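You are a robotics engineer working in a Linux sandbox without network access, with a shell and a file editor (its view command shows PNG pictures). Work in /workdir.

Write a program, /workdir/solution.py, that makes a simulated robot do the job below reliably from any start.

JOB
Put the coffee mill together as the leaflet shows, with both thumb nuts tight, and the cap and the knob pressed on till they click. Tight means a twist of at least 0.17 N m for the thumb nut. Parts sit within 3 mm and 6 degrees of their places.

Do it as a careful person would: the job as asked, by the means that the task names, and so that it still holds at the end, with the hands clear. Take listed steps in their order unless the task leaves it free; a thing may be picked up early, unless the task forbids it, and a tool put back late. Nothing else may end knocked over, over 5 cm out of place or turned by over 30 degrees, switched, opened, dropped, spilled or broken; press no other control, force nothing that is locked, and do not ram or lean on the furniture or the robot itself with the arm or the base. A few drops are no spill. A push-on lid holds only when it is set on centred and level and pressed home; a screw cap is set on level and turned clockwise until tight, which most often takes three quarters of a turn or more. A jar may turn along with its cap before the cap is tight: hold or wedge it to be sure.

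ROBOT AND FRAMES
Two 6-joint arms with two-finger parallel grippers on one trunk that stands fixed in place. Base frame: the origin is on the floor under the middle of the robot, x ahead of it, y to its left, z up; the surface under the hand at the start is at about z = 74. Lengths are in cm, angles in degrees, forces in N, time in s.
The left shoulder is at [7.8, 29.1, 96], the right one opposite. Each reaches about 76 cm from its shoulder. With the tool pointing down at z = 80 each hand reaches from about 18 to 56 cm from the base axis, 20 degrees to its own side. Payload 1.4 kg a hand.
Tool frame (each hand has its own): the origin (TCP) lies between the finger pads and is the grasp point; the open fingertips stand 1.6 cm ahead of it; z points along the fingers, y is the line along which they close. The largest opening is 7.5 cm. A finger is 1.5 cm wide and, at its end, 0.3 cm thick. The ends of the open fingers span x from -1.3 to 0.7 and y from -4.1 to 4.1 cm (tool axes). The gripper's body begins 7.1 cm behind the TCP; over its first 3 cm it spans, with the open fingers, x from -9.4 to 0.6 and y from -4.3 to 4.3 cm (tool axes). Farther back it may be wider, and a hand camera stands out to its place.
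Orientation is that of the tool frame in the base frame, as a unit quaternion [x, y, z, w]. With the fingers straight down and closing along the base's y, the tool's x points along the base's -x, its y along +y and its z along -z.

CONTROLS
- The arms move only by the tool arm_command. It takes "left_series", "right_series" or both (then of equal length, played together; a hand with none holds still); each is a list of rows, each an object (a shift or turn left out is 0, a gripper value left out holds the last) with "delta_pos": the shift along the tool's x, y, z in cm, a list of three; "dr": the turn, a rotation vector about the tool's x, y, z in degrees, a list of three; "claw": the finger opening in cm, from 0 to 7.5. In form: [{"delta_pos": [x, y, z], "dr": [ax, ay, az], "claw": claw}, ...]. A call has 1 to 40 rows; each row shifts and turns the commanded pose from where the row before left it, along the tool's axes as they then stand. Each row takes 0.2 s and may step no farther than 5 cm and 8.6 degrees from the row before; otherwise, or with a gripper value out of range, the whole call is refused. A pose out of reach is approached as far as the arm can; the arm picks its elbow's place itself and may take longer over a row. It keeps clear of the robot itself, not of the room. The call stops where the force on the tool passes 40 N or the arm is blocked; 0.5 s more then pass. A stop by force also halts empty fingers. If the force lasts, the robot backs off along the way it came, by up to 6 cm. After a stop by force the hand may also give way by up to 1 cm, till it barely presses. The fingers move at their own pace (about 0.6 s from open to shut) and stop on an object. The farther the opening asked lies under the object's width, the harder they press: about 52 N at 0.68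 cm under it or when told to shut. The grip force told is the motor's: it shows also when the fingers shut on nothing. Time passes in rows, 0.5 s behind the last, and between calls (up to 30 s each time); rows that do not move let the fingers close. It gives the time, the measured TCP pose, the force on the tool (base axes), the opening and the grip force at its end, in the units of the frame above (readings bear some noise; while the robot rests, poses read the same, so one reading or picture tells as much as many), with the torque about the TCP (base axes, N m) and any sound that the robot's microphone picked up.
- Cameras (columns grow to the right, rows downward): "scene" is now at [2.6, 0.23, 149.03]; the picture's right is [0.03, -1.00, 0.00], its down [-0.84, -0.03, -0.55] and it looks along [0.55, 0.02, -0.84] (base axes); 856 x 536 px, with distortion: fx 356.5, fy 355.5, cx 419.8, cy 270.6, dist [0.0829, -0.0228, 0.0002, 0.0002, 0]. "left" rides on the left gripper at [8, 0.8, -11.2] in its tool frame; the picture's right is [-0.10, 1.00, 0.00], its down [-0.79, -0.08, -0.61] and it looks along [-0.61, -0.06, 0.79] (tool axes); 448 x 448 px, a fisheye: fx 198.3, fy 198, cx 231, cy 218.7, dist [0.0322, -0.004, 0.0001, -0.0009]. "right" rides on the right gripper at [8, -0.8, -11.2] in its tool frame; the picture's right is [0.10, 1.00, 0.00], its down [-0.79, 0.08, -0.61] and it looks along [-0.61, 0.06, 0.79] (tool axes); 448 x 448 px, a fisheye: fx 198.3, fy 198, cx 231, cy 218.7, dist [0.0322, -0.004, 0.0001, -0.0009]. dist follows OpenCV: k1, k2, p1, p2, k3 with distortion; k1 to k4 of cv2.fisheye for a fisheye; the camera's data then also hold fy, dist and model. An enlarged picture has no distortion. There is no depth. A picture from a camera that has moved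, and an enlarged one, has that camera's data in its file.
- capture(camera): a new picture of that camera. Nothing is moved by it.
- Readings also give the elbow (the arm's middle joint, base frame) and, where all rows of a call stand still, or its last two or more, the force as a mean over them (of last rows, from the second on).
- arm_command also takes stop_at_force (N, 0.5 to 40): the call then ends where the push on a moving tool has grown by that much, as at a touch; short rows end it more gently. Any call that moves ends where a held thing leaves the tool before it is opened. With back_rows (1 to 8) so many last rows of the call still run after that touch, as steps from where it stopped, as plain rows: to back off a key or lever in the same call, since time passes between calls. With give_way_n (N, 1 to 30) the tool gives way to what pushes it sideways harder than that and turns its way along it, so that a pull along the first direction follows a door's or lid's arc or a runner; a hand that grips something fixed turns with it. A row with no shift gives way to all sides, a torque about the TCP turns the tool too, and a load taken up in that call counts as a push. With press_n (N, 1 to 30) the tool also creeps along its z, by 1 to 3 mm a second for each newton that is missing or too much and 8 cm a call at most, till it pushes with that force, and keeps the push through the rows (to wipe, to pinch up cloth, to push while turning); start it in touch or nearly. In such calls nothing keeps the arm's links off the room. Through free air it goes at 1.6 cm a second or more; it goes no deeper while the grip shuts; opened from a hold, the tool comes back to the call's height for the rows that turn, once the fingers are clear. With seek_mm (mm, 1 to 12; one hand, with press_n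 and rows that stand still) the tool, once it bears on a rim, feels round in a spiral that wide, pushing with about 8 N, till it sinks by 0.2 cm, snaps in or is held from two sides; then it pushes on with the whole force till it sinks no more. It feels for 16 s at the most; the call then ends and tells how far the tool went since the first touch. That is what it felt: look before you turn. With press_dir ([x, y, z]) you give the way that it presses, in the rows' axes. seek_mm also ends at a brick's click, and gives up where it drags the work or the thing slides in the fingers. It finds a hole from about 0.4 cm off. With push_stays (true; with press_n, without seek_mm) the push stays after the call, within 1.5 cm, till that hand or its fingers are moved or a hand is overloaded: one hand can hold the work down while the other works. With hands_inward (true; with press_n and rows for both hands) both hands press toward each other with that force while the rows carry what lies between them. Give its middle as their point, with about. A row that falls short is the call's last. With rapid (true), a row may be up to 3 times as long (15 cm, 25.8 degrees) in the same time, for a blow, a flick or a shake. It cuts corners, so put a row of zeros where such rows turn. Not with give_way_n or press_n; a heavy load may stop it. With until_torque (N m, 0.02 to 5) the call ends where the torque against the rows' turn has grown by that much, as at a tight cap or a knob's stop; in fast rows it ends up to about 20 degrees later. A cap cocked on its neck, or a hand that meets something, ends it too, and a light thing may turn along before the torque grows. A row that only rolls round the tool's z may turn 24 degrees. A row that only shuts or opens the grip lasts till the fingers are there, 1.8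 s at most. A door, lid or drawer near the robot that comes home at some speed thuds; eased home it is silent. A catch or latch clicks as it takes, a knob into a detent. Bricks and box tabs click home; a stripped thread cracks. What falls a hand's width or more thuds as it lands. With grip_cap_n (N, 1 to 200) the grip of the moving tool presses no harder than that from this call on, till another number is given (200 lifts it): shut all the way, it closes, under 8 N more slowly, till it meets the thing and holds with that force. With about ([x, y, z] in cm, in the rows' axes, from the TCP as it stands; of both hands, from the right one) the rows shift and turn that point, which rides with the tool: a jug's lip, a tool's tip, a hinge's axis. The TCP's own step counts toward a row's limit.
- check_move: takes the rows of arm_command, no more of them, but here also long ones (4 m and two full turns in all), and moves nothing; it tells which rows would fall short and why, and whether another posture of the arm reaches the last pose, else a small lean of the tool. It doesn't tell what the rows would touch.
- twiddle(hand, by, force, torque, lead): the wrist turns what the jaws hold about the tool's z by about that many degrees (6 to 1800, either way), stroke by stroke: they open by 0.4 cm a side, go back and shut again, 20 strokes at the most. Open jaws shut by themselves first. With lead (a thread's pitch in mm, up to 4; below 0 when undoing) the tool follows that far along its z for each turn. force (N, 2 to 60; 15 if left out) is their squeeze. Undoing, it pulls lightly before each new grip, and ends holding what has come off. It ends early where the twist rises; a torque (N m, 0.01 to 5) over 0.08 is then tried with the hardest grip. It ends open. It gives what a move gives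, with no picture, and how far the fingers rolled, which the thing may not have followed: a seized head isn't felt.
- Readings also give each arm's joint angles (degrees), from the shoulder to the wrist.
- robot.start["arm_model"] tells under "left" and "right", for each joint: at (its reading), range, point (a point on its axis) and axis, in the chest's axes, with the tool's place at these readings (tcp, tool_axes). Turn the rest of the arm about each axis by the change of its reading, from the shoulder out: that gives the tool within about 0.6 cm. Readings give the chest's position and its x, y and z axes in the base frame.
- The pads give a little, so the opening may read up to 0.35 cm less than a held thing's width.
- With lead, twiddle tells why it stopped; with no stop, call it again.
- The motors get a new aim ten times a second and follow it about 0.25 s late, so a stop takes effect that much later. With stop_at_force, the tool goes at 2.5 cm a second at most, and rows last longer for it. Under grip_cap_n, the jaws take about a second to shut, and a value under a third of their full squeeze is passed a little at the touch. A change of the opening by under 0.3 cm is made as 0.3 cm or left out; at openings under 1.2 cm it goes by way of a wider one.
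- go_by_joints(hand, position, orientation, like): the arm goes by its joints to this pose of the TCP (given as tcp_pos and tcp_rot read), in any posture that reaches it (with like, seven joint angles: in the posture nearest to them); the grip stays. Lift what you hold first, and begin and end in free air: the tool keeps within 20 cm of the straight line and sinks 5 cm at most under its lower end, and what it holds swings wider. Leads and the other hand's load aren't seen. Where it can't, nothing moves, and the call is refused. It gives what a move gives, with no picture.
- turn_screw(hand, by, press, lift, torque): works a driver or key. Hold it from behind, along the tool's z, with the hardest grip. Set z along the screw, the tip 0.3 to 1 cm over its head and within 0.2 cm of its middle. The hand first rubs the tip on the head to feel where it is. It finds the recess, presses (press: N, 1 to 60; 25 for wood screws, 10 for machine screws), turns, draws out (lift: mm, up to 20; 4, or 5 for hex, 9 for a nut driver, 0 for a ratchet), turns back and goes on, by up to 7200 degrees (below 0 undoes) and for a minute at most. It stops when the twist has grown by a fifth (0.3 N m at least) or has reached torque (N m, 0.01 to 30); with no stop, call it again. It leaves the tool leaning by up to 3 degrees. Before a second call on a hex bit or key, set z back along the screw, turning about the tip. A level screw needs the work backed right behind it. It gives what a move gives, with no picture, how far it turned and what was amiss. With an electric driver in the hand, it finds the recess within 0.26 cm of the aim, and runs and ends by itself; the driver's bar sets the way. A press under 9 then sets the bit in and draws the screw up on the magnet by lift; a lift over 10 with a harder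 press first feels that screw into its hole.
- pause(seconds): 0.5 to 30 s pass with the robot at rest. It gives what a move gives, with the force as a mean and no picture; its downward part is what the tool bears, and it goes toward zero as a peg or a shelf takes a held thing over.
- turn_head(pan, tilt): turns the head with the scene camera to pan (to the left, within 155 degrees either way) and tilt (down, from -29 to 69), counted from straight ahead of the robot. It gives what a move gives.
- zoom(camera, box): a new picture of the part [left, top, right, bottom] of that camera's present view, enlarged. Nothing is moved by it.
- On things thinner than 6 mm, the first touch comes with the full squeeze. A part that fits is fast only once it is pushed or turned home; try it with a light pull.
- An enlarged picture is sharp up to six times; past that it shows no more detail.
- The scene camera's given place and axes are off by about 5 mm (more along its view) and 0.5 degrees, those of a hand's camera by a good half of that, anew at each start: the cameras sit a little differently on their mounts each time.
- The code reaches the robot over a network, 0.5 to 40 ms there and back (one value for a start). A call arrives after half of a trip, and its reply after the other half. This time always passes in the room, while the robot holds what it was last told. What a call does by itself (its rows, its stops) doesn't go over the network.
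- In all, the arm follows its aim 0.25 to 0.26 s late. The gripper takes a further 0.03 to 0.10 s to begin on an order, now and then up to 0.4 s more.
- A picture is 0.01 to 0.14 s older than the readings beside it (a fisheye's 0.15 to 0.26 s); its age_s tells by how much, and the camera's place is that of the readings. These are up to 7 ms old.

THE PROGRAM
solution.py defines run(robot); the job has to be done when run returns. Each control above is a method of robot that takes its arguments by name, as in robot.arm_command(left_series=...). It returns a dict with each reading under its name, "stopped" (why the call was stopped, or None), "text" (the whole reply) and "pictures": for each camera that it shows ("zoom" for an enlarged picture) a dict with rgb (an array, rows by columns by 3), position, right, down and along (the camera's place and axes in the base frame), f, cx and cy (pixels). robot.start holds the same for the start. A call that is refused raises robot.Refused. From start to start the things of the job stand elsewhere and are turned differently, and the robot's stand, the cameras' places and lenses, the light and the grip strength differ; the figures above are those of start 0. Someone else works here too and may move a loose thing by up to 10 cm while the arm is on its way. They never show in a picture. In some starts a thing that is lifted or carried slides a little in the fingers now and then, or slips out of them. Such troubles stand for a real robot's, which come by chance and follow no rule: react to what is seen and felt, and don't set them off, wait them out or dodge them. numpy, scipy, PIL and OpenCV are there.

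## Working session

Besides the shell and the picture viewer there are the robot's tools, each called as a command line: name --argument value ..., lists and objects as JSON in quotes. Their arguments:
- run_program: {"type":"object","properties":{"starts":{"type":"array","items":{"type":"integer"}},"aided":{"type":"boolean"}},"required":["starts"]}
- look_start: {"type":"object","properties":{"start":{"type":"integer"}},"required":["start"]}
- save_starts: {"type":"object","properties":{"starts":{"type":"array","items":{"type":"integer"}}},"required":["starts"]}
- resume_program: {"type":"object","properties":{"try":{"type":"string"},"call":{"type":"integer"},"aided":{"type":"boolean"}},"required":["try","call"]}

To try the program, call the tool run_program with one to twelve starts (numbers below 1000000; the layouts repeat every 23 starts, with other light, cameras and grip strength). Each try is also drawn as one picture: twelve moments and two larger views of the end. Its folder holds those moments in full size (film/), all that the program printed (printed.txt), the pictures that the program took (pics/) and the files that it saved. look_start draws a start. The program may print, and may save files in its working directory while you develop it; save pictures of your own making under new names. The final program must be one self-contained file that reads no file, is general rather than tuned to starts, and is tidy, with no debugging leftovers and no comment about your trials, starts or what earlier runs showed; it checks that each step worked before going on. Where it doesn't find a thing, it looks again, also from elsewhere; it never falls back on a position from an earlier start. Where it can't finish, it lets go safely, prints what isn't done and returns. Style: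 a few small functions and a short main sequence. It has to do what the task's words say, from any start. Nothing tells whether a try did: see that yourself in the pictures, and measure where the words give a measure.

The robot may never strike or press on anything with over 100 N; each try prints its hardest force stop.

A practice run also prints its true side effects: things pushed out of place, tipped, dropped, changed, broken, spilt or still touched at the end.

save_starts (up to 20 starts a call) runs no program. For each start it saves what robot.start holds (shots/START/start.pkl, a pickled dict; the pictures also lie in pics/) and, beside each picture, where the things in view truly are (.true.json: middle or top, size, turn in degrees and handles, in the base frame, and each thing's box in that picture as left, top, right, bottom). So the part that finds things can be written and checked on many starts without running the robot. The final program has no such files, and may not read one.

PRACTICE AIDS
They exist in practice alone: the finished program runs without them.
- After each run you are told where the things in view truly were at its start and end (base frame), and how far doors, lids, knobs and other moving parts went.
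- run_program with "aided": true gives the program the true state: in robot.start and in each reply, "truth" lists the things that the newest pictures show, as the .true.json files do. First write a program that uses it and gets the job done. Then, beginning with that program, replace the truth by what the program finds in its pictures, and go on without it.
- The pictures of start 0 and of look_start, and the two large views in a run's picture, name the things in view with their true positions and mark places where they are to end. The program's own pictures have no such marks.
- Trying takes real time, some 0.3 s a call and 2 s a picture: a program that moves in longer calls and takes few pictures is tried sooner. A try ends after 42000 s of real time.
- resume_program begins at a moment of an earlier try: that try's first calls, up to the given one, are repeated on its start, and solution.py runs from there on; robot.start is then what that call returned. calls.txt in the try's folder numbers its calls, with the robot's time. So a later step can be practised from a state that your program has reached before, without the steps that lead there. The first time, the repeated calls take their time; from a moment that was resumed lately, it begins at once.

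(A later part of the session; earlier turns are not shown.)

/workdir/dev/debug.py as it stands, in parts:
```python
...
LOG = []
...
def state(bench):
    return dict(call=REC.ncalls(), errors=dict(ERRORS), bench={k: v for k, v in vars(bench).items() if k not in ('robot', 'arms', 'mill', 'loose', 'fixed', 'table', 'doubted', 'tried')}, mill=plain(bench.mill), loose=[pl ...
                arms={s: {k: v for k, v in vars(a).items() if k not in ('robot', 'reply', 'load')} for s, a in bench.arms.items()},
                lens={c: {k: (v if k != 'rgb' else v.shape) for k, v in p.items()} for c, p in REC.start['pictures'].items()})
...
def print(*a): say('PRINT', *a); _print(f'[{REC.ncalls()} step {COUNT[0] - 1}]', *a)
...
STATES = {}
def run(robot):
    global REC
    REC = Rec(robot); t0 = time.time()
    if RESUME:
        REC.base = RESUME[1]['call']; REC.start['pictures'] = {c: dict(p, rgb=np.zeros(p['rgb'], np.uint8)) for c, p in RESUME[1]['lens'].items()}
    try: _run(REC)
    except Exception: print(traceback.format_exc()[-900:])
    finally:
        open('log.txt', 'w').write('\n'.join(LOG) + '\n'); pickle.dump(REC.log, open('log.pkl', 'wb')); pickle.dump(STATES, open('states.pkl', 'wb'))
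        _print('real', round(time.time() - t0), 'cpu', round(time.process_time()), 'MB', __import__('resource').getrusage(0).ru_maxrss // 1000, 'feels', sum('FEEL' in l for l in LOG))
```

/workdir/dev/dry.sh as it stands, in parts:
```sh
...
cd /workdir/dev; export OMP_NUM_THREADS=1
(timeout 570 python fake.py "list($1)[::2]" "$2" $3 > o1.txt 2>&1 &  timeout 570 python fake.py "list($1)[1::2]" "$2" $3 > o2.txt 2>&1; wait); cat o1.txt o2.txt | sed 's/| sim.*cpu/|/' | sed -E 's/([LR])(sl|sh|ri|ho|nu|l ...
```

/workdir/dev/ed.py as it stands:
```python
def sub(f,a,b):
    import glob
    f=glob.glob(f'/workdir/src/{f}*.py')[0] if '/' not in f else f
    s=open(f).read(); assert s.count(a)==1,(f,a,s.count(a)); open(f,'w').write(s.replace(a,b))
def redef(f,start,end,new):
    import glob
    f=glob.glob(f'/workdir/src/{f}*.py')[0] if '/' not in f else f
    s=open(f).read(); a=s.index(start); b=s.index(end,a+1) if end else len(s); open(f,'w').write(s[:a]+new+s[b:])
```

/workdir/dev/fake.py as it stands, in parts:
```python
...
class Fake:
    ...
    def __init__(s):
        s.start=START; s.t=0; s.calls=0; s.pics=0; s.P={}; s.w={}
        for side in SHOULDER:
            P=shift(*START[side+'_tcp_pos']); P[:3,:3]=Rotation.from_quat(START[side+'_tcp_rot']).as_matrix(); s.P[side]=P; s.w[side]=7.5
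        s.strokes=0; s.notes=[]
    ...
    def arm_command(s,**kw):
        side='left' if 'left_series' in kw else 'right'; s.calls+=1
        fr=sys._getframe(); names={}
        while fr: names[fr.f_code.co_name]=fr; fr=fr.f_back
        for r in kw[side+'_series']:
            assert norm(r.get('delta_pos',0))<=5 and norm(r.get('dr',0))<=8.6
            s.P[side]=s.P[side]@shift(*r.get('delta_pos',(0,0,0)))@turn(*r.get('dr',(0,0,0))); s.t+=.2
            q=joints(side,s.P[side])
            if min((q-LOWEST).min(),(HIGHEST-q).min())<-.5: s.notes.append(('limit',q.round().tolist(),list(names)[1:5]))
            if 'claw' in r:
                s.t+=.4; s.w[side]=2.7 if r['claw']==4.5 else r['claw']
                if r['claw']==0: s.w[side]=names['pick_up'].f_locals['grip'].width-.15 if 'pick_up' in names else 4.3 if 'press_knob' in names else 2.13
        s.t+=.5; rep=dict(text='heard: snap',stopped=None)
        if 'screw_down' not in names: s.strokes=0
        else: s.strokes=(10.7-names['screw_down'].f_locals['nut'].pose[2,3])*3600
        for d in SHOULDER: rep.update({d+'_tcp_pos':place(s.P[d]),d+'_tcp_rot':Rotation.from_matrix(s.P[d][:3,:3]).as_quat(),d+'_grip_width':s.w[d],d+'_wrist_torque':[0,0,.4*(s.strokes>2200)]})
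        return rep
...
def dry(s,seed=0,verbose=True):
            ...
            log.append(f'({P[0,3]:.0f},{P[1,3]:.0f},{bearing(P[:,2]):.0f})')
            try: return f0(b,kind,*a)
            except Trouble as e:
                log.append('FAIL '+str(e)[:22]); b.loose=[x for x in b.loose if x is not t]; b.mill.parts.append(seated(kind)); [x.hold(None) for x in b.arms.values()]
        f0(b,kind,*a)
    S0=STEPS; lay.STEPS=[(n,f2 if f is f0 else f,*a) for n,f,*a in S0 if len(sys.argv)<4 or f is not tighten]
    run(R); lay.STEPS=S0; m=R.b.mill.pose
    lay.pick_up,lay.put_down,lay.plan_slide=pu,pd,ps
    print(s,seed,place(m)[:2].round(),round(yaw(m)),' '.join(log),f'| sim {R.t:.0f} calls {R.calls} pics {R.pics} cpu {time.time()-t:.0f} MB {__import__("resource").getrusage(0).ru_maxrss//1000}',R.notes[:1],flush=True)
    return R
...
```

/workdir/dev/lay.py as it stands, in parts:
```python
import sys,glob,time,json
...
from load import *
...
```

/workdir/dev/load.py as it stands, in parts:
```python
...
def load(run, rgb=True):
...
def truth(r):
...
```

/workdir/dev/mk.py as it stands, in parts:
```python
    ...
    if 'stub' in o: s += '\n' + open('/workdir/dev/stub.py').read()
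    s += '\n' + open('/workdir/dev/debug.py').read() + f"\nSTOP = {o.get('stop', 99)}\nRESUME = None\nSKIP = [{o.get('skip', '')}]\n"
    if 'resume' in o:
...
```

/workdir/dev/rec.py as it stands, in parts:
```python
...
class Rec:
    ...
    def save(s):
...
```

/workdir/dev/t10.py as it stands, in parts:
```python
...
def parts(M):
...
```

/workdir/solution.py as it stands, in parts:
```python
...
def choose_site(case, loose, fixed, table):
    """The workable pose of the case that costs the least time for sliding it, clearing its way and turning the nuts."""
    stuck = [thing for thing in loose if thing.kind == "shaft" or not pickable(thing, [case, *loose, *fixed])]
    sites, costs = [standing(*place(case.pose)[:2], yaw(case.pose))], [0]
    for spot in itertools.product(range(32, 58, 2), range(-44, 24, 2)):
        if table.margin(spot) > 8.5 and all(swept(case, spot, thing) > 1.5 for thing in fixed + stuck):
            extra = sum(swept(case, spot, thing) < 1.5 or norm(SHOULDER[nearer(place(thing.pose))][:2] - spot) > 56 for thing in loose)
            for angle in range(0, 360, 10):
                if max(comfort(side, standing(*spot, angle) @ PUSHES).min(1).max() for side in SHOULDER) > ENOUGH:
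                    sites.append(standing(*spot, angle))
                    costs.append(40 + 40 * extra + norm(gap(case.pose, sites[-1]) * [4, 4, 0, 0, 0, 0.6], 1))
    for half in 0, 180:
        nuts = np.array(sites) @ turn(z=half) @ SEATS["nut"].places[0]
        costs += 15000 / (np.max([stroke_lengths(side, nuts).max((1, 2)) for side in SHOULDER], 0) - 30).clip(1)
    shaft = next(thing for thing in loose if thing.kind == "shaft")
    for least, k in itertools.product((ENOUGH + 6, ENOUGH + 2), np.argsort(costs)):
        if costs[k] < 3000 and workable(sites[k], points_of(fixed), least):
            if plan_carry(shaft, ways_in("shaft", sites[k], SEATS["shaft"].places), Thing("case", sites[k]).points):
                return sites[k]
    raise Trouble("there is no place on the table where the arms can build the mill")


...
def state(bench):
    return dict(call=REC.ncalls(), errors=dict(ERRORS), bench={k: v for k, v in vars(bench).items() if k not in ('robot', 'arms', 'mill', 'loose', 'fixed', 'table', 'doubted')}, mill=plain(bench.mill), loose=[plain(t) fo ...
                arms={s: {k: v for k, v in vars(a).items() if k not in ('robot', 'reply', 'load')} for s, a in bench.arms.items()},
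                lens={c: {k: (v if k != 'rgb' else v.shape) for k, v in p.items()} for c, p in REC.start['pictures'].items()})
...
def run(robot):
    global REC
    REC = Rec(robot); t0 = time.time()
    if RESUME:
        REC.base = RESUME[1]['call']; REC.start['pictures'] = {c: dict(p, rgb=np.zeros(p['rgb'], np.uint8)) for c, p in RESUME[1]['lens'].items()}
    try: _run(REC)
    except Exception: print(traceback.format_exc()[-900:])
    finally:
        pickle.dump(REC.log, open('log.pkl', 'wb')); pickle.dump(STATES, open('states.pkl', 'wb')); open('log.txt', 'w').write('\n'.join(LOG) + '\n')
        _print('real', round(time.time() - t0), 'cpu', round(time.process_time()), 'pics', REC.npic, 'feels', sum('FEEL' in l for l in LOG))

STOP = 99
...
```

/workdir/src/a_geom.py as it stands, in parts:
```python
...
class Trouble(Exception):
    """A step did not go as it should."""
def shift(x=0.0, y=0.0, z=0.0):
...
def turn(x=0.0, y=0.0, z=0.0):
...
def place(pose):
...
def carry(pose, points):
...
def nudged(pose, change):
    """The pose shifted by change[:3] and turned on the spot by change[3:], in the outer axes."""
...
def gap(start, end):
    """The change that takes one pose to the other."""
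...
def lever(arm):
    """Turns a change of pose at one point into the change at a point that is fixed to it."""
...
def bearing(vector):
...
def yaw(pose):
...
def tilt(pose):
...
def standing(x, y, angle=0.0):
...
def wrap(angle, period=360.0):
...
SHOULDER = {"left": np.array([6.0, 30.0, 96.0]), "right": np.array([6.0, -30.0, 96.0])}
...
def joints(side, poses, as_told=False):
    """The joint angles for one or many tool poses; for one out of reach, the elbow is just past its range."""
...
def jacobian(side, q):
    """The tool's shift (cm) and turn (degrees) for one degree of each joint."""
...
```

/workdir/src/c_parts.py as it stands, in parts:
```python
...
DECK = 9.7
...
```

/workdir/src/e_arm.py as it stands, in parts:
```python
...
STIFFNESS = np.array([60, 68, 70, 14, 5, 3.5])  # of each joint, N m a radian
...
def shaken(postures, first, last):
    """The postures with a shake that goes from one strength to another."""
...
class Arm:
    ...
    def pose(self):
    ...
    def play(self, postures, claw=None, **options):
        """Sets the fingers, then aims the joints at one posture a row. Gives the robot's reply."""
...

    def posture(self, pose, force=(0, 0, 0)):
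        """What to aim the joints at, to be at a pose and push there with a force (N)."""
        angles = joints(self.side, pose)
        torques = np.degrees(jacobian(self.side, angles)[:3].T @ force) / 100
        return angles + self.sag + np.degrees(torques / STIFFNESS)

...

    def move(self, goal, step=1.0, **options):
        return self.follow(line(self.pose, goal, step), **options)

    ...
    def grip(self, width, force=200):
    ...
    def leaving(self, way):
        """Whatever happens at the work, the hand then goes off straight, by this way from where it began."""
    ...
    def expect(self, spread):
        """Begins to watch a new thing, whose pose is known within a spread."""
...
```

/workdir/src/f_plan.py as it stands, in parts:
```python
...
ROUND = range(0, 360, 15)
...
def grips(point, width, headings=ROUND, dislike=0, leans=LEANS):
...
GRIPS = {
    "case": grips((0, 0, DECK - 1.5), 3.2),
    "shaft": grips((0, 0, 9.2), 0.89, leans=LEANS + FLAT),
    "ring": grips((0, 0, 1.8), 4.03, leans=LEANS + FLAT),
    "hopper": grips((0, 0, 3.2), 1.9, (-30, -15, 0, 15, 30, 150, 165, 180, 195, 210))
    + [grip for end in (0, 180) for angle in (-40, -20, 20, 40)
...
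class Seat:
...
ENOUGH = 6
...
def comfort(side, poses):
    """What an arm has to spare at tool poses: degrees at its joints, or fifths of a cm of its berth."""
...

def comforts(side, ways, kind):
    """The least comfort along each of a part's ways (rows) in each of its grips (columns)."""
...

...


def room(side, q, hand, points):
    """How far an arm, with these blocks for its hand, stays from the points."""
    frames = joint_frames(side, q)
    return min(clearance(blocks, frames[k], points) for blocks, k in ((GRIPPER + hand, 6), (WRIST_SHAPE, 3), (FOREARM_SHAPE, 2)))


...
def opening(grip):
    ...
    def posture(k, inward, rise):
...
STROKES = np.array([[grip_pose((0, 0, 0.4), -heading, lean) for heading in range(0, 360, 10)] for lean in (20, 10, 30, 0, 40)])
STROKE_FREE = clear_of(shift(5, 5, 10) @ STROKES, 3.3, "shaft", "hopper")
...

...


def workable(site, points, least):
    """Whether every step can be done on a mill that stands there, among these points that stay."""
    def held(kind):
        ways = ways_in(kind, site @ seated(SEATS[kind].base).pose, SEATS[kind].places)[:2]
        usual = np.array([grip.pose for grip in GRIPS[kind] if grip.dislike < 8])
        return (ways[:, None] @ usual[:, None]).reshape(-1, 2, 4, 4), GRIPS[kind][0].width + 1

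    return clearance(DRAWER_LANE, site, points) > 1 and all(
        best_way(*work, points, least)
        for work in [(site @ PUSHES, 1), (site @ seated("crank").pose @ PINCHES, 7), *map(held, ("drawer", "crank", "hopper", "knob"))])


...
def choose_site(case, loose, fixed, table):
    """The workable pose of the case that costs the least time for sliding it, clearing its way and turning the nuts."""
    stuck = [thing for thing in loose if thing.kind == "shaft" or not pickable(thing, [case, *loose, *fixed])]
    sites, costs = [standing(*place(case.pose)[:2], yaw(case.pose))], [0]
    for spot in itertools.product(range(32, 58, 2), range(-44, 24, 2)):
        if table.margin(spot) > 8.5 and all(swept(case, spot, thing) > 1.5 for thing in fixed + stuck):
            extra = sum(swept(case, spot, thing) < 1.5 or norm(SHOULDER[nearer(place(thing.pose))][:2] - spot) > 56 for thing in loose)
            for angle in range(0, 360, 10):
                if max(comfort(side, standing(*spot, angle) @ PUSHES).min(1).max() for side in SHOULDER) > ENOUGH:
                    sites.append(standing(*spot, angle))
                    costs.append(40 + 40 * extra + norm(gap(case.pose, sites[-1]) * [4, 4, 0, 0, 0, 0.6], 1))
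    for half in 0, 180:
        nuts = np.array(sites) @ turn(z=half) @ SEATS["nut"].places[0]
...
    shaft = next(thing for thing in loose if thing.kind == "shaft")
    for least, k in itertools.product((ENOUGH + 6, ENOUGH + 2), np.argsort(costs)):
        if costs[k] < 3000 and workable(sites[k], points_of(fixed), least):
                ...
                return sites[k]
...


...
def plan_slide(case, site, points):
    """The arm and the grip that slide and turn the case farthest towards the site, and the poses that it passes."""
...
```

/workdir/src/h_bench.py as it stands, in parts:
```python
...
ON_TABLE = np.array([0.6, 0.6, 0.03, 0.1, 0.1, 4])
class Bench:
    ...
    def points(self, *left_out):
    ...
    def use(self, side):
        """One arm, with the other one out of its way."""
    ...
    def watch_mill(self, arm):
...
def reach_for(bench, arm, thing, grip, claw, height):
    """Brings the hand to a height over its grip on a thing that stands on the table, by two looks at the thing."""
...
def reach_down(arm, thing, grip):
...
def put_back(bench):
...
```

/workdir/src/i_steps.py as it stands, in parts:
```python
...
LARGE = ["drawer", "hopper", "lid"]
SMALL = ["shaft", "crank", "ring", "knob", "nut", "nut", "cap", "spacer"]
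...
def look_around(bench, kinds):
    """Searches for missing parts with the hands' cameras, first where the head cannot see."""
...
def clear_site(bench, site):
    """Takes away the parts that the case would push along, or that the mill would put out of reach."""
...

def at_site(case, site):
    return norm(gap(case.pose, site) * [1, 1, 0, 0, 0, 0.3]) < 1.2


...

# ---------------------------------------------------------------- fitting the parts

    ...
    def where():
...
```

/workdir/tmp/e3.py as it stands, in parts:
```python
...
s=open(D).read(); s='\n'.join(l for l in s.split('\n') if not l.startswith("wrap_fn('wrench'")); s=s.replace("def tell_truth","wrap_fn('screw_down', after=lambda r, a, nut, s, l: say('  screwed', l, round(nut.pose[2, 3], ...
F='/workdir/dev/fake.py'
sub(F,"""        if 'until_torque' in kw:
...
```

```bash
cd /workdir && python - <<'E'
import sys; sys.path.insert(0,'dev')
from ed import *
redef('f_',"def comforts(","def room(",'''def comforts(side, ways, kind):
    """The least comfort along each of a part's ways (rows) in each of its grips (columns)."""
    def along(parts):
        tools = parts @ poses
        barred = np.where(parts[..., 2, 2] > 0.7, lying_only, np.abs(tools[..., 2, 1]) > 0.15)
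        return (comfort(side, tools) - 999 * barred).min(0)

    poses, lying_only = np.array([grip.pose for grip in GRIPS[kind]]), np.array([grip.lying_only for grip in GRIPS[kind]])
    return np.array([along(way[:, None]) for way in np.array(ways)])


''')
redef('f_',"def stroke_lengths(","def workable(",'''def stroke_lengths(side, nut):
    """For a nut whose -x -y side is the shaft's: the degrees that a stroke can turn from each of its starts."""
    usable = (comfort(side, nut @ shift(z=2) @ STROKES) > ENOUGH) & STROKE_FREE
    return 10 * (usable[:, (np.arange(36)[:, None] + np.arange(19)) % 36].cumprod(-1).sum(-1) - 1)


''')
sub('f_',"costs += 15000 / (np.max([stroke_lengths(side, nuts).max((1, 2)) for side in SHOULDER], 0) - 30).clip(1)","costs += 15000 / np.clip([max(stroke_lengths(side, nut).max() for side in SHOULDER) - 30 for nut in nuts], 1, None)")
sub('/workdir/dev/debug.py',"'table', 'doubted')","'table', 'doubted', 'tried')")
sub('/workdir/dev/debug.py',"'pics', REC.npic,","'MB', __import__('resource').getrusage(0).ru_maxrss // 1000,")
sub('/workdir/dev/debug.py',"pickle.dump(REC.log, open('log.pkl', 'wb')); pickle.dump(STATES, open('states.pkl', 'wb')); open('log.txt', 'w').write('\\n'.join(LOG) + '\\n')","open('log.txt', 'w').write('\\n'.join(LOG) + '\\n'); pickle.dump(REC.log, open('log.pkl', 'wb')); pickle.dump(STATES, open('states.pkl', 'wb'))")
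sub('/workdir/dev/fake.py',"cpu {time.time()-t:.0f}'","cpu {time.time()-t:.0f} MB {__import__(\"resource\").getrusage(0).ru_maxrss//1000}'")
E
export OMP_NUM_THREADS=1; python tmp/t3.py '[5,6]' | head -3; cd dev; (nohup python fake.py 'range(0,13,2)' '[1,2,3,4]' > j1.txt 2>&1 &) ; (nohup python fake.py 'range(1,13,2)' '[2,4,1,3]' > j2.txt 2>&1 &); sleep 1
```

```text
base MB 91.756
5 [ 36. -16.  74.] -10.000000000000002 cpu 21.382190107 MB 97.232
6 [40. -6. 74.] 10.0 cpu 8.772666513 MB 97.232
```

```bash
cd /workdir && cat > dev/calls.py <<'E'
"""calls.py run a b [names]: readings by call from log.pkl"""
import sys; sys.path.insert(0,'/workdir/dev')
from lay import *
run,a,b=sys.argv[1],int(sys.argv[2]),int(sys.argv[3]); names=sys.argv[4:]
n=0
for name,kw,r in pickle.load(open(f'/workdir/runs/{run}/log.pkl','rb')):
    if name not in('note','start'): n+=1
    if name=='zoom': last=truth(r)
    if not a<=n<=b: continue
    if name=='arm_command':
        s='left' if 'left_series' in kw else 'right'
        extra=[l[:110] for l in r['text'].split('\n') if any(k in l for k in('heard','left the tool','out of reach'))]
        print(n,s[0],len(kw[s+'_series']),np.round(r[s+'_tcp_pos'],1).tolist(),np.round(r[s+'_contact_force']).astype(int).tolist(),r[s+'_grip_width'],r['stopped'] or '',*extra)
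    if name=='note' and kw['what']=='see':
        print(n,kw['who'],kw['thing'][0],round(kw['share'],2),place(kw['fit']).round(1).tolist(),round(yaw(kw['fit'])),gap(kw['thing'][1],kw['fit']).round(1).tolist(),*[(k,last[k]['centre'],last[k]['yaw'],last[k]['tilt']) for k in names if k in last])
    if name=='note' and kw['what']=='overview': print(n,'SURVEY',*[(t[0],place(t[1]).round(1).tolist(),round(yaw(t[1]) if tilt(t[1])<45 else bearing(t[1][:,2])),round(tilt(t[1]))) for t in kw['things'] if t[0] in names])
E
python dev/calls.py 037_start47 84 180 case shaft | cut -c1-230
```

```text
84 watch case 0.85 [62.5, 0.5, 74.0] -180 [-0.0, 0.2, -0.0, 0.4, -0.3, 0.0] ('case', [62.2, 0.0, 79.7], -180.0, 0) ('shaft', [47.1, -14.2, 81.7], -56.0, 0)
85 r 17 [61.2, 1.0, 88.2] [-1, 0, 0] 0.55 
86 watch case 0.87 [62.6, 0.3, 74.1] -180 [0.1, -0.0, 0.0, 0.2, -0.2, 0.2] ('case', [62.2, 0.0, 79.7], -180.0, 0) ('shaft', [47.1, -14.2, 81.7], -56.0, 0)
87 r 16 [61.2, 0.9, 85.4] [-3, 0, 1] 0.55 
88 r 2 [61.4, 1.0, 86.7] [4, 2, 0] 3.05 stopped in row 1 (right hand): the force on the tool passed its limit at 44 N (the readings are from after the stop); the commanded pose is now the measured one
90 r 25 [50.6, 3.7, 89.3] [-1, -1, 0] 3.05 
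91 r 6 [50.6, 3.7, 88.8] [-1, -1, 1] 3.05 
92 r 2 [50.6, 3.7, 88.8] [1, 0, 0] 3.05 
93 r 6 [50.5, 3.6, 90.6] [0, 0, -2] 0.5 
95 watch case 0.15 [59.0, 8.1, 74.9] -149 [6.7, 3.9, 0.9, -0.4, -1.0, -9.6] ('case', [62.2, 0.0, 79.7], -180.0, 0) ('shaft', [47.1, -14.2, 81.7], -56.0, 0)
96 r 35 [7.7, -52.2, 102.3] [1, -1, 0] 0.5 
105 SURVEY ('case', [62.4, 0.3, 74.0], -180, 0) ('shaft', [47.2, -13.9, 75.0], 34, 0)
106 r 38 [61.3, 0.8, 91.6] [0, 0, 0] 0.5 
107 watch case 0.86 [62.5, 0.4, 74.0] -180 [0.0, 0.2, 0.0, 0.2, -0.3, -0.1] ('case', [62.2, 0.0, 79.7], -180.0, 0) ('shaft', [47.1, -14.2, 81.7], -56.0, 0)
108 r 17 [61.1, 1.0, 88.1] [0, 1, 1] 0.5 
109 watch case 0.87 [62.5, 0.3, 74.0] -180 [0.1, -0.1, 0.0, 0.3, -0.2, 0.1] ('case', [62.2, 0.0, 79.7], -180.0, 0) ('shaft', [47.1, -14.2, 81.7], -56.0, 0)
110 r 15 [61.1, 0.8, 85.4] [0, 1, 0] 0.5 
111 r 2 [61.3, 1.0, 86.3] [-2, -1, 2] 3.38 
112 r 26 [49.4, 2.7, 86.6] [-3, -1, -3] 3.55 
113 r 6 [49.4, 2.8, 86.6] [-1, -1, -3] 3.55 
114 r 8 [49.3, 2.6, 90.4] [-1, 0, -1] 0.5 
115 r 34 [7.8, -52.1, 102.4] [0, -1, 1] 0.5 
124 SURVEY ('case', [50.0, 2.3, 74.0], -143, 0) ('shaft', [47.2, -14.0, 75.0], 34, 0)
125 r 27 [46.5, -13.9, 94.7] [-2, -1, 0] 2.4 
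126 watch shaft 0.74 [47.3, -13.9, 75.0] 37 [0.0, 0.0, -0.0, 0.4, -0.1, 2.6] ('case', [49.8, 2.0, 79.7], -143.0, 0) ('shaft', [47.1, -14.2, 81.7], -56.0, 0)
127 r 16 [46.4, -13.8, 91.5] [-1, -1, 0] 2.4 
128 watch shaft 0.67 [47.3, -14.1, 75.1] 34 [0.0, -0.1, 0.1, 0.5, -1.0, -0.9] ('case', [49.8, 2.0, 79.7], -143.0, 0) ('shaft', [47.1, -14.2, 81.7], -56.0, 0)
129 r 20 [46.6, -13.9, 87.0] [-1, -1, 0] 2.4 
130 r 2 [46.5, -13.9, 87.0] [0, 0, -1] 0.8 
131 r 10 [46.4, -14.0, 92.2] [-1, -1, -1] 0.0 stopped in row 8 (right hand): the held thing left the tool; the commanded pose is now the measured one stopped in row 8 (right hand): the held thing left the tool; the commanded pose 
133 r 27 [7.8, -52.1, 102.4] [-1, -1, 0] 0.0 
142 SURVEY ('case', [50.0, 2.3, 74.0], -143, 0) ('shaft', [45.6, -14.7, 75.0], 33, 0)
143 r 27 [44.7, -13.2, 94.1] [0, -1, -1] 2.4 
145 watch shaft 0.74 [42.7, -16.2, 74.8] 48 [-2.9, -1.5, -0.2, 1.6, -0.2, 14.9] ('case', [49.8, 2.0, 79.7], -143.0, 0) ('shaft', [42.6, -16.2, 81.7], -48.0, 1)
146 r 27 [7.4, -52.4, 102.4] [1, 0, 2] 2.4 
155 SURVEY ('case', [50.0, 2.3, 74.0], -143, 0) ('shaft', [42.0, -16.4, 75.0], 33, 0)
156 r 37 [41.8, -16.8, 93.5] [-1, -1, 0] 2.4 
158 watch shaft 0.78 [39.3, -18.0, 75.1] 38 [-2.8, -1.5, 0.1, -0.7, 1.3, 4.2] ('case', [49.8, 2.0, 79.7], -143.0, 0) ('shaft', [38.7, -18.2, 81.7], -47.0, 2)
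159 r 37 [7.3, -52.2, 102.3] [0, 0, 1] 2.4 
168 SURVEY ('case', [50.0, 2.3, 74.0], -143, 0) ('shaft', [38.2, -18.3, 75.0], 34, 0)
169 r 26 [36.5, -17.4, 94.0] [-1, -2, -1] 2.4 
170 watch shaft 0.72 [36.2, -19.4, 74.9] 44 [-2.0, -1.1, -0.1, 1.2, -0.6, 9.2] ('case', [49.8, 2.0, 79.7], -143.0, 0) ('shaft', [35.3, -19.9, 81.7], -47.0, 2)
171 r 18 [34.4, -18.6, 90.9] [0, 0, 0] 2.4 
172 watch shaft 0.67 [35.9, -19.4, 75.1] 42 [-0.5, -0.1, 0.1, 0.3, 0.4, 5.8] ('case', [49.8, 2.0, 79.7], -143.0, 0) ('shaft', [34.9, -20.1, 81.7], -47.0, 0)
173 r 10 [34.1, -18.7, 90.9] [0, 0, -1] 2.4 
174 r 20 [34.0, -18.8, 86.4] [0, 0, 0] 2.4 
175 r 2 [34.0, -18.8, 86.4] [0, -1, 0] 0.8 
176 r 10 [33.7, -19.0, 92.9] [1, 0, -2] 0.8 
177 see_load shaft 0.7 [35.3, -19.6, 81.7] 40 [-0.4, 0.1, 0.1, -0.8, -0.4, 2.2] ('case', [49.8, 2.0, 79.7], -143.0, 0) ('shaft', [34.2, -20.3, 88.2], -46.0, 0)
178 r 40 [48.5, 2.3, 98.4] [-7, -4, -3] 0.8 
179 r 2 [48.6, 2.4, 98.4] [-1, -2, -1] 0.8 
180 watch case 0.85 [51.1, 2.8, 74.2] -143 [1.1, 0.6, 0.2, 0.3, -0.2, -0.1] ('case', [49.8, 2.0, 79.7], -143.0, 0) ('shaft', [48.6, 1.4, 93.1], 41.0, 2)
```

```bash
cd /workdir && cat > tmp/t4.py <<'E'
import sys; sys.path.insert(0,'/workdir/dev')
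from lay import *
for d in sorted(glob.glob('/workdir/runs/'+sys.argv[1]+'/log.pkl')):
    log=[e for e in pickle.load(open(d,'rb')) if e[0] not in('note','start')]
    for i,(name,kw,r) in enumerate(log):
        if name=='arm_command':
            s='left' if 'left_series' in kw else 'right'
            if kw[s+'_series'][0].get('claw')==4.5:
                R=Rotation.from_quat(r[s+'_tcp_rot']).as_matrix(); b=log[i-1][2]; nx=[e[2] for e in log[i+1:i+4] if e[0]=='arm_command']
                c0=truth([e for e in log[:i] if e[0]=='zoom'][-1][2]).get('case'); c1=truth([e for e in log[i:] if e[0]=='zoom'][0][2]).get('case')
                R2=Rotation.from_quat(nx[1][s+'_tcp_rot']).as_matrix()
                print(d.split('/')[-2][1:].replace('_start',':'),i+1,s[0],'lean',round(np.degrees(np.arccos(-R[2,2]))),'tipz %.1f'%(b[s+'_tcp_pos'][2]+1.6*R[2,2]),'dz %.1f %.1f'%(r[s+'_tcp_pos'][2]-b[s+'_tcp_pos'][2],nx[1][s+'_tcp_pos'][2]-b[s+'_tcp_pos'][2]),'w',r[s+'_grip_width'],nx[1][s+'_grip_width'],'fz',nx[1][s+'_contact_force'][2],'STOP'*bool(r['stopped']),
                  'hand %.1f %.0f'%(norm(np.subtract(nx[1][s+'_tcp_pos'],r[s+'_tcp_pos'])[:2]),bearing((R2@R.T)[:,0])),c1 and 'case %.1f %.0f'%(norm(np.subtract(c1['centre'],c0['centre'])),wrap(c1['yaw']-c0['yaw'])))
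            elif r['stopped'] and 'force' in r['stopped']: print(d.split('/')[-2],i+1,r['stopped'][:90],r[s+'_tcp_pos'],kw[s+'_series'][0].get('claw'))
E
python tmp/t4.py '03[0167]*'
```

```text
30:1 89 r lean 55 tipz 84.4 dz 1.0 1.2 w 3.39 3.53 fz -2.1  hand 16.2 41 case 16.7 38
31:3 42 l lean 20 tipz 82.2 dz 0.0 2.1 w 2.63 4.48 fz -1.3  hand 4.3 106 case 3.4 77
31:3 63 l lean 19 tipz 82.2 dz 0.0 0.2 w 2.7 2.74 fz -5.5  hand 1.3 28 case 1.3 27
31:9 111 r lean 19 tipz 82.1 dz 0.1 0.9 w 2.79 3.18 fz -3.7  hand 17.3 -5 case 17.2 -5
36:25 41 l lean 37 tipz 83.1 dz 0.1 3.5 w 2.7 4.48 fz 0.5  hand 2.3 14 case 3.0 12
36:27 40 r lean 27 tipz 82.2 dz 0.0 1.2 w 2.42 3.53 fz -1.9  hand 9.7 67 case 10.5 58
36:27 51 r lean 20 tipz 82.4 dz -0.0 0.2 w 2.69 2.69 fz -6.0  hand 1.1 10 case 1.0 10
36:28 71 r lean 18 tipz 82.0 dz 0.0 0.3 w 2.66 2.69 fz -4.4  hand 13.1 -7 case 13.3 -8
36:29 58 r lean 42 tipz 82.6 dz 0.3 2.4 w 2.69 4.45 fz 0.2  hand 17.3 -8 case 3.1 -2
36:29 80 r lean 35 tipz 82.7 dz 0.2 0.3 w 2.69 2.69 fz -6.0  hand 15.5 -6 case 15.6 -6
36:35 56 l lean 29 tipz 82.7 dz 0.0 0.1 w 2.7 2.7 fz -6.0  hand 17.3 -15 case 17.4 -16
36:9 106 r lean 27 tipz 82.2 dz -0.0 0.5 w 2.69 2.69 fz -4.3  hand 24.2 3 case 23.9 3
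36:9 118 l lean 20 tipz 82.5 dz 0.0 0.2 w 2.84 2.84 fz -5.8  hand 0.9 1 case 0.8 0
37:35 71 l lean 29 tipz 82.7 dz 0.0 0.1 w 2.64 2.64 fz -6.3  hand 16.7 -5 case 16.7 -5
37:46 57 l lean 42 tipz 82.7 dz 0.0 2.0 w 2.22 4.48 fz 0.0  hand 15.0 103 case 16.2 54
37:46 77 l lean 20 tipz 82.3 dz 0.2 0.6 w 2.74 3.03 fz -4.2  hand 0.1 49 case 0.4 44
37:46 88 l lean 19 tipz 82.3 dz 0.1 0.2 w 2.7 2.7 fz -6.5  hand 0.2 5 case 0.1 4
37:47 88 r lean 55 tipz 84.5 dz 1.3 3.4 w 3.05 3.05 fz 1.2 STOP hand 11.1 41 case 0.0 0
37:47 111 r lean 55 tipz 84.4 dz 0.9 1.3 w 3.38 3.55 fz -2.8  hand 12.0 40 case 12.6 37
37:48 41 l lean 37 tipz 83.1 dz 0.2 0.7 w 2.72 2.83 fz -4.4  hand 3.4 13 case 3.5 13
37:48 53 r lean 32 tipz 83.4 dz 0.0 0.4 w 2.56 2.58 fz -4.0  hand 0.6 0 case 0.4 1
37:48 64 r lean 32 tipz 83.5 dz 0.1 0.4 w 2.64 2.66 fz -5.6  hand 0.4 -1 case 0.4 0
37:49 57 l lean 27 tipz 82.3 dz 0.0 2.4 w 2.48 4.48 fz -0.8  hand 8.5 106 case 8.6 81
37:49 76 l lean 19 tipz 82.3 dz 0.6 1.0 w 3.22 3.33 fz -0.5  hand 2.2 24 case 2.1 21
37:49 87 l lean 19 tipz 82.2 dz 0.0 0.4 w 2.59 2.73 fz -5.1  hand 1.2 3 case 0.8 4
37:49 98 l lean 19 tipz 82.2 dz 0.2 0.5 w 2.76 2.76 fz -4.2  hand 0.4 -1 case 0.1 -1
37:49 110 l lean 19 tipz 82.1 dz 0.2 0.5 w 2.83 2.83 fz -3.1  hand 0.4 -0 case 0.0 1
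37:49 121 l lean 19 tipz 82.2 dz 0.1 0.4 w 2.69 2.69 fz -4.8  hand 0.4 -0 case 0.1 0
37:49 132 l lean 19 tipz 82.3 dz 0.0 0.4 w 2.73 2.73 fz -4.4  hand 0.4 -1 case 0.1 -1
37:49 144 l lean 19 tipz 82.2 dz 0.1 0.4 w 2.76 2.76 fz -5.7  hand 0.5 0 case 0.1 0
37:49 165 l lean 19 tipz 82.3 dz 0.1 0.8 w 2.8 3.18 fz -4.5  hand 0.5 -0 case 0.4 0
37:50 40 r lean 27 tipz 82.2 dz 0.0 1.2 w 2.37 3.55 fz -4.1  hand 9.3 66 case 10.1 57
37:54 40 r lean 37 tipz 82.9 dz 0.3 1.1 w 3.01 3.2 fz -2.2  hand 3.6 -21 case 3.2 -18
37:54 51 r lean 29 tipz 82.7 dz 0.0 0.6 w 2.61 3.12 fz -6.5  hand 1.3 -3 case 1.1 -2
37:54 63 l lean 31 tipz 83.1 dz 0.1 0.5 w 2.69 2.69 fz -7.0  hand 0.9 -2 case 0.4 -2
37:54 74 l lean 31 tipz 83.2 dz 0.0 0.4 w 2.74 2.74 fz -4.7  hand 0.8 1 case 0.3 0
37:54 85 l lean 31 tipz 83.2 dz 0.0 0.3 w 2.7 2.7 fz -5.7  hand 0.6 1 case 0.1 0
37:56 55 r lean 21 tipz 82.4 dz 0.2 1.0 w 2.75 3.44 fz 1.0  hand 22.4 87 case 22.9 75
037_start56 57 stopped in row 10 (right hand): the force on the tool passed its limit at 40 N (the readin [35.96, -16.55, 84.88] None
37:56 68 r lean 22 tipz 82.3 dz 0.0 0.3 w 2.73 2.83 fz -4.7  hand 0.3 17 case 0.4 16
37:57 54 r lean 21 tipz 82.4 dz 0.0 1.2 w 2.72 3.5 fz 0.2  hand 14.8 71 case 14.8 54
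37:57 65 r lean 21 tipz 82.4 dz 0.1 0.3 w 2.75 2.87 fz -5.5  hand 0.4 17 case 0.5 17
```

```bash
cd /workdir && python - <<'E'
from PIL import Image
d='runs/037_start47/'
ims=[Image.open(d+f).crop((800,200,1500,800)).resize((467,400)) for f in('o0124.png','o0142.png','o0168.png')]+[Image.open(d+f).resize((400,400)) for f in('v0128.jpg','v0158.jpg','v0177.jpg')]
o=Image.new('RGB',(1401,800))
for k,i in enumerate(ims): o.paste(i,(467*(k%3),400*(k//3)))
o.save('tmp/m.png')
E
```

```text
(no output)
```

View /workdir/tmp/m.png

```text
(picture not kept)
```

```bash
cd /workdir && python - <<'E'
import sys; sys.path.insert(0,'dev')
from ed import *
sub('f_','''    "case": grips((0, 0, DECK - 1.5), 3.2),
''','''    "case": [grip for side in ROUND[::6] for grip in grips(carry(turn(z=side), (4.3, 0, DECK - 1.3)), 4.6, (side - 90, side + 90))],
''')
redef('e_',"    def posture(self","    def move(self",'''    def posture(self, pose, force=(0, 0, 0), at=(0, 0, 0)):
        """What to aim the joints at, to be at a pose and push with a force (N) at a point in the tool's frame."""
        angles = joints(self.side, pose)
        torques = np.degrees((lever(pose[:3, :3] @ at) @ jacobian(self.side, angles))[:3].T @ force) / 100
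        return angles + self.sag + np.degrees(torques / STIFFNESS)

    def follow(self, poses, force=(0, 0, 0), at=(0, 0, 0), **options):
        return self.play([self.posture(pose, force, at) for pose in [*poses, poses[-1]]], **options)

''')
redef('i_',"def at_site(","# ---------------------------------------------------------------- fitting the parts",'''def at_site(case, site, within=1.2):
    return norm(gap(case.pose, site) * [1, 1, 0, 0, 0, 0.3]) < within


def slide_case(bench, arm, grip, way):
    """Pinches the deck between its bore and its edge, takes most of the case's weight and slides it along the way."""
    case, goal = bench.mill, way[-1] @ grip.pose
    lift = (0, 0, 5.5), place(inv(grip.pose))
    reach_for(bench, arm, case, grip, opening(grip), 2.5)
    with arm.leaving(np.array([0, 0, 2])):
        reach_down(arm, case, grip)
        arm.grip(0)
        arm.follow([arm.pose, *way @ grip.pose], *lift)
        aim = goal
        for _ in range(3):
            if abs(arm.width - grip.width) > 0.8:
                raise Trouble("the fingers lost the case")
            arm.play(shaken([arm.posture(aim, *lift)] * 6, 1.2, 0))
            aim = nudged(aim, gap(arm.pose, goal).clip(-2, 2) * [0.8, 0.8, 0, 0, 0, 0.8])
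        slid = arm.pose @ inv(grip.pose)
        case.pose = standing(*place(slid @ shift(z=DECK))[:2], yaw(slid))
        arm.follow([case.pose @ grip.pose])
    arm.expect(ON_TABLE)
    bench.watch_mill(arm)


def set_case(bench):
    """Brings the case to a site where the arms can do every step."""
    put_back(bench)
    look_around(bench, LARGE + SMALL)
    case, site = bench.mill, choose_site(bench.mill, bench.loose, bench.fixed, bench.table)
    clear_site(bench, site)
    for within in np.linspace(1.2, 2.4, 7):
        if at_site(case, site, within):
            return
        side, grip, way = plan_slide(case, site, bench.points(case))
        slide_case(bench, bench.use(side), grip, way)
    raise Trouble("the case does not follow the hand")


''')
sub('/workdir/dev/fake.py',"if 'pick_up' in names else 4.3 if 'press_knob' in names else","if 'pick_up' in names else 4.3 if 'press_knob' in names or 'slide_case' in names else")
E
cat dev/j1.txt dev/j2.txt | sed 's/| sim.*cpu/|/' | sed -E 's/([LR])(sl|sh|ri|ho|nu|li|sp|cr|ca|kn|dr)[a-z]*/\1\2/g' | cut -c1-260
```

```text
0 1 [40.  6.] 30 Rdr> Lsl Rsh Rri Lho Lnu Lnu Lli Rsp Rcr Rca Rkn Rdr | 135 MB 109 []
2 1 [50. -0.] -130 Lri> Lsl Rsh Lri Lho Lnu Lnu Lli Rsp Rcr Rca Rkn Ldr | 144 MB 142 []
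4 1 [ 38. -12.] -10 Rkn> Rsl Rsh Rri Rho Lnu Lnu Lli Rsp Rcr Rca Rkn Ldr> Rdr | 153 MB 153 []
6 1 [40.  4.] 20 Lli> Lnu> Rsl Rsh Rri Lho Rnu Lnu Lli Rsp Rcr Rca Rkn Ldr*> Rdr | 162 MB 153 []
8 1 [40.  0.] 20 Lri> Rsp> Rsl Rsh Lri Lho Lnu Lnu Lli Rsp Rcr> Rcr Rca Rkn Ldr> Rdr | 156 MB 156 []
10 1 [ 42. -22.] -20 Rsp> Rcr> Rsl Rsh Rri Lho* Lnu Lnu Lli> Rli Rsp Rcr Lca> Rca Rkn Ldr> Rdr | 180 MB 187 []
12 1 [42. 12.] -10 Ldr> Rca> Lsl Lsh Rri Lho Lnu Lnu Lli Lsp Rcr> Lcr Lca Rkn Rdr | 158 MB 187 []
0 2 [50. -0.] -130 Lsl Rsh Rri Lho Lnu Rnu Lli Rsp Rcr Rca Rkn Ldr | 129 MB 187 []
1 2 [52.  0.] -130 Lsp> Rca> Lsl Rsh Lri Lho Lnu Rnu Lli Rsp Rcr Rca Rkn Ldr | 138 MB 160 []
3 2 [36.  0.] 20 Rcr> Rkn> Lsl Rsh Lri Lho* Lnu Lnu Lli Rsp Rcr Lca Rkn Ldr> Rdr | 180 MB 160 []
5 2 [ 42. -30.] -180 Rsl Rsh Rri Rho Rnu Rnu Rli Rsp Rcr Rca Rkn Rdr> Ldr | 129 MB 160 []
7 2 [40. 14.] 0 Rdr*> Lsl Rsh Lri Lho Lnu Lnu Lli Lsp Rcr Rca Lkn Rdr | 144 MB 160 []
9 2 [46. -0.] 20 Rri> Rho> Rcr> Ldr*> Rsl Rsh Rri Rho Lnu Lnu Lli Rsp Rcr Rca Lkn Rdr | 140 MB 160 []
11 2 [ 38. -14.] -10 Rcr> Rsl Rsh Rri Rho Lnu Lnu Lli Rsp Rcr Lca Rkn Ldr> Rdr | 152 MB 160 []
1 4 [40.  8.] 30 Lri> Rdr> Rnu> Lsl Rsh Lri Lho Lnu Rnu Lli Lsp Rcr Rca Rkn Rdr | 169 MB 160 []
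3 4 [48.  6.] -150 Lri> Lsl Rsh Lri Rho> Rho Rnu Lnu DRAW Lli Lsp Lcr* Lca Lkn Ldr | 124 MB 160 []
```

```bash
cd /workdir && pkill -f "fake.py range"; python dev/mk.py stop=1
```

```text
(no output)
```

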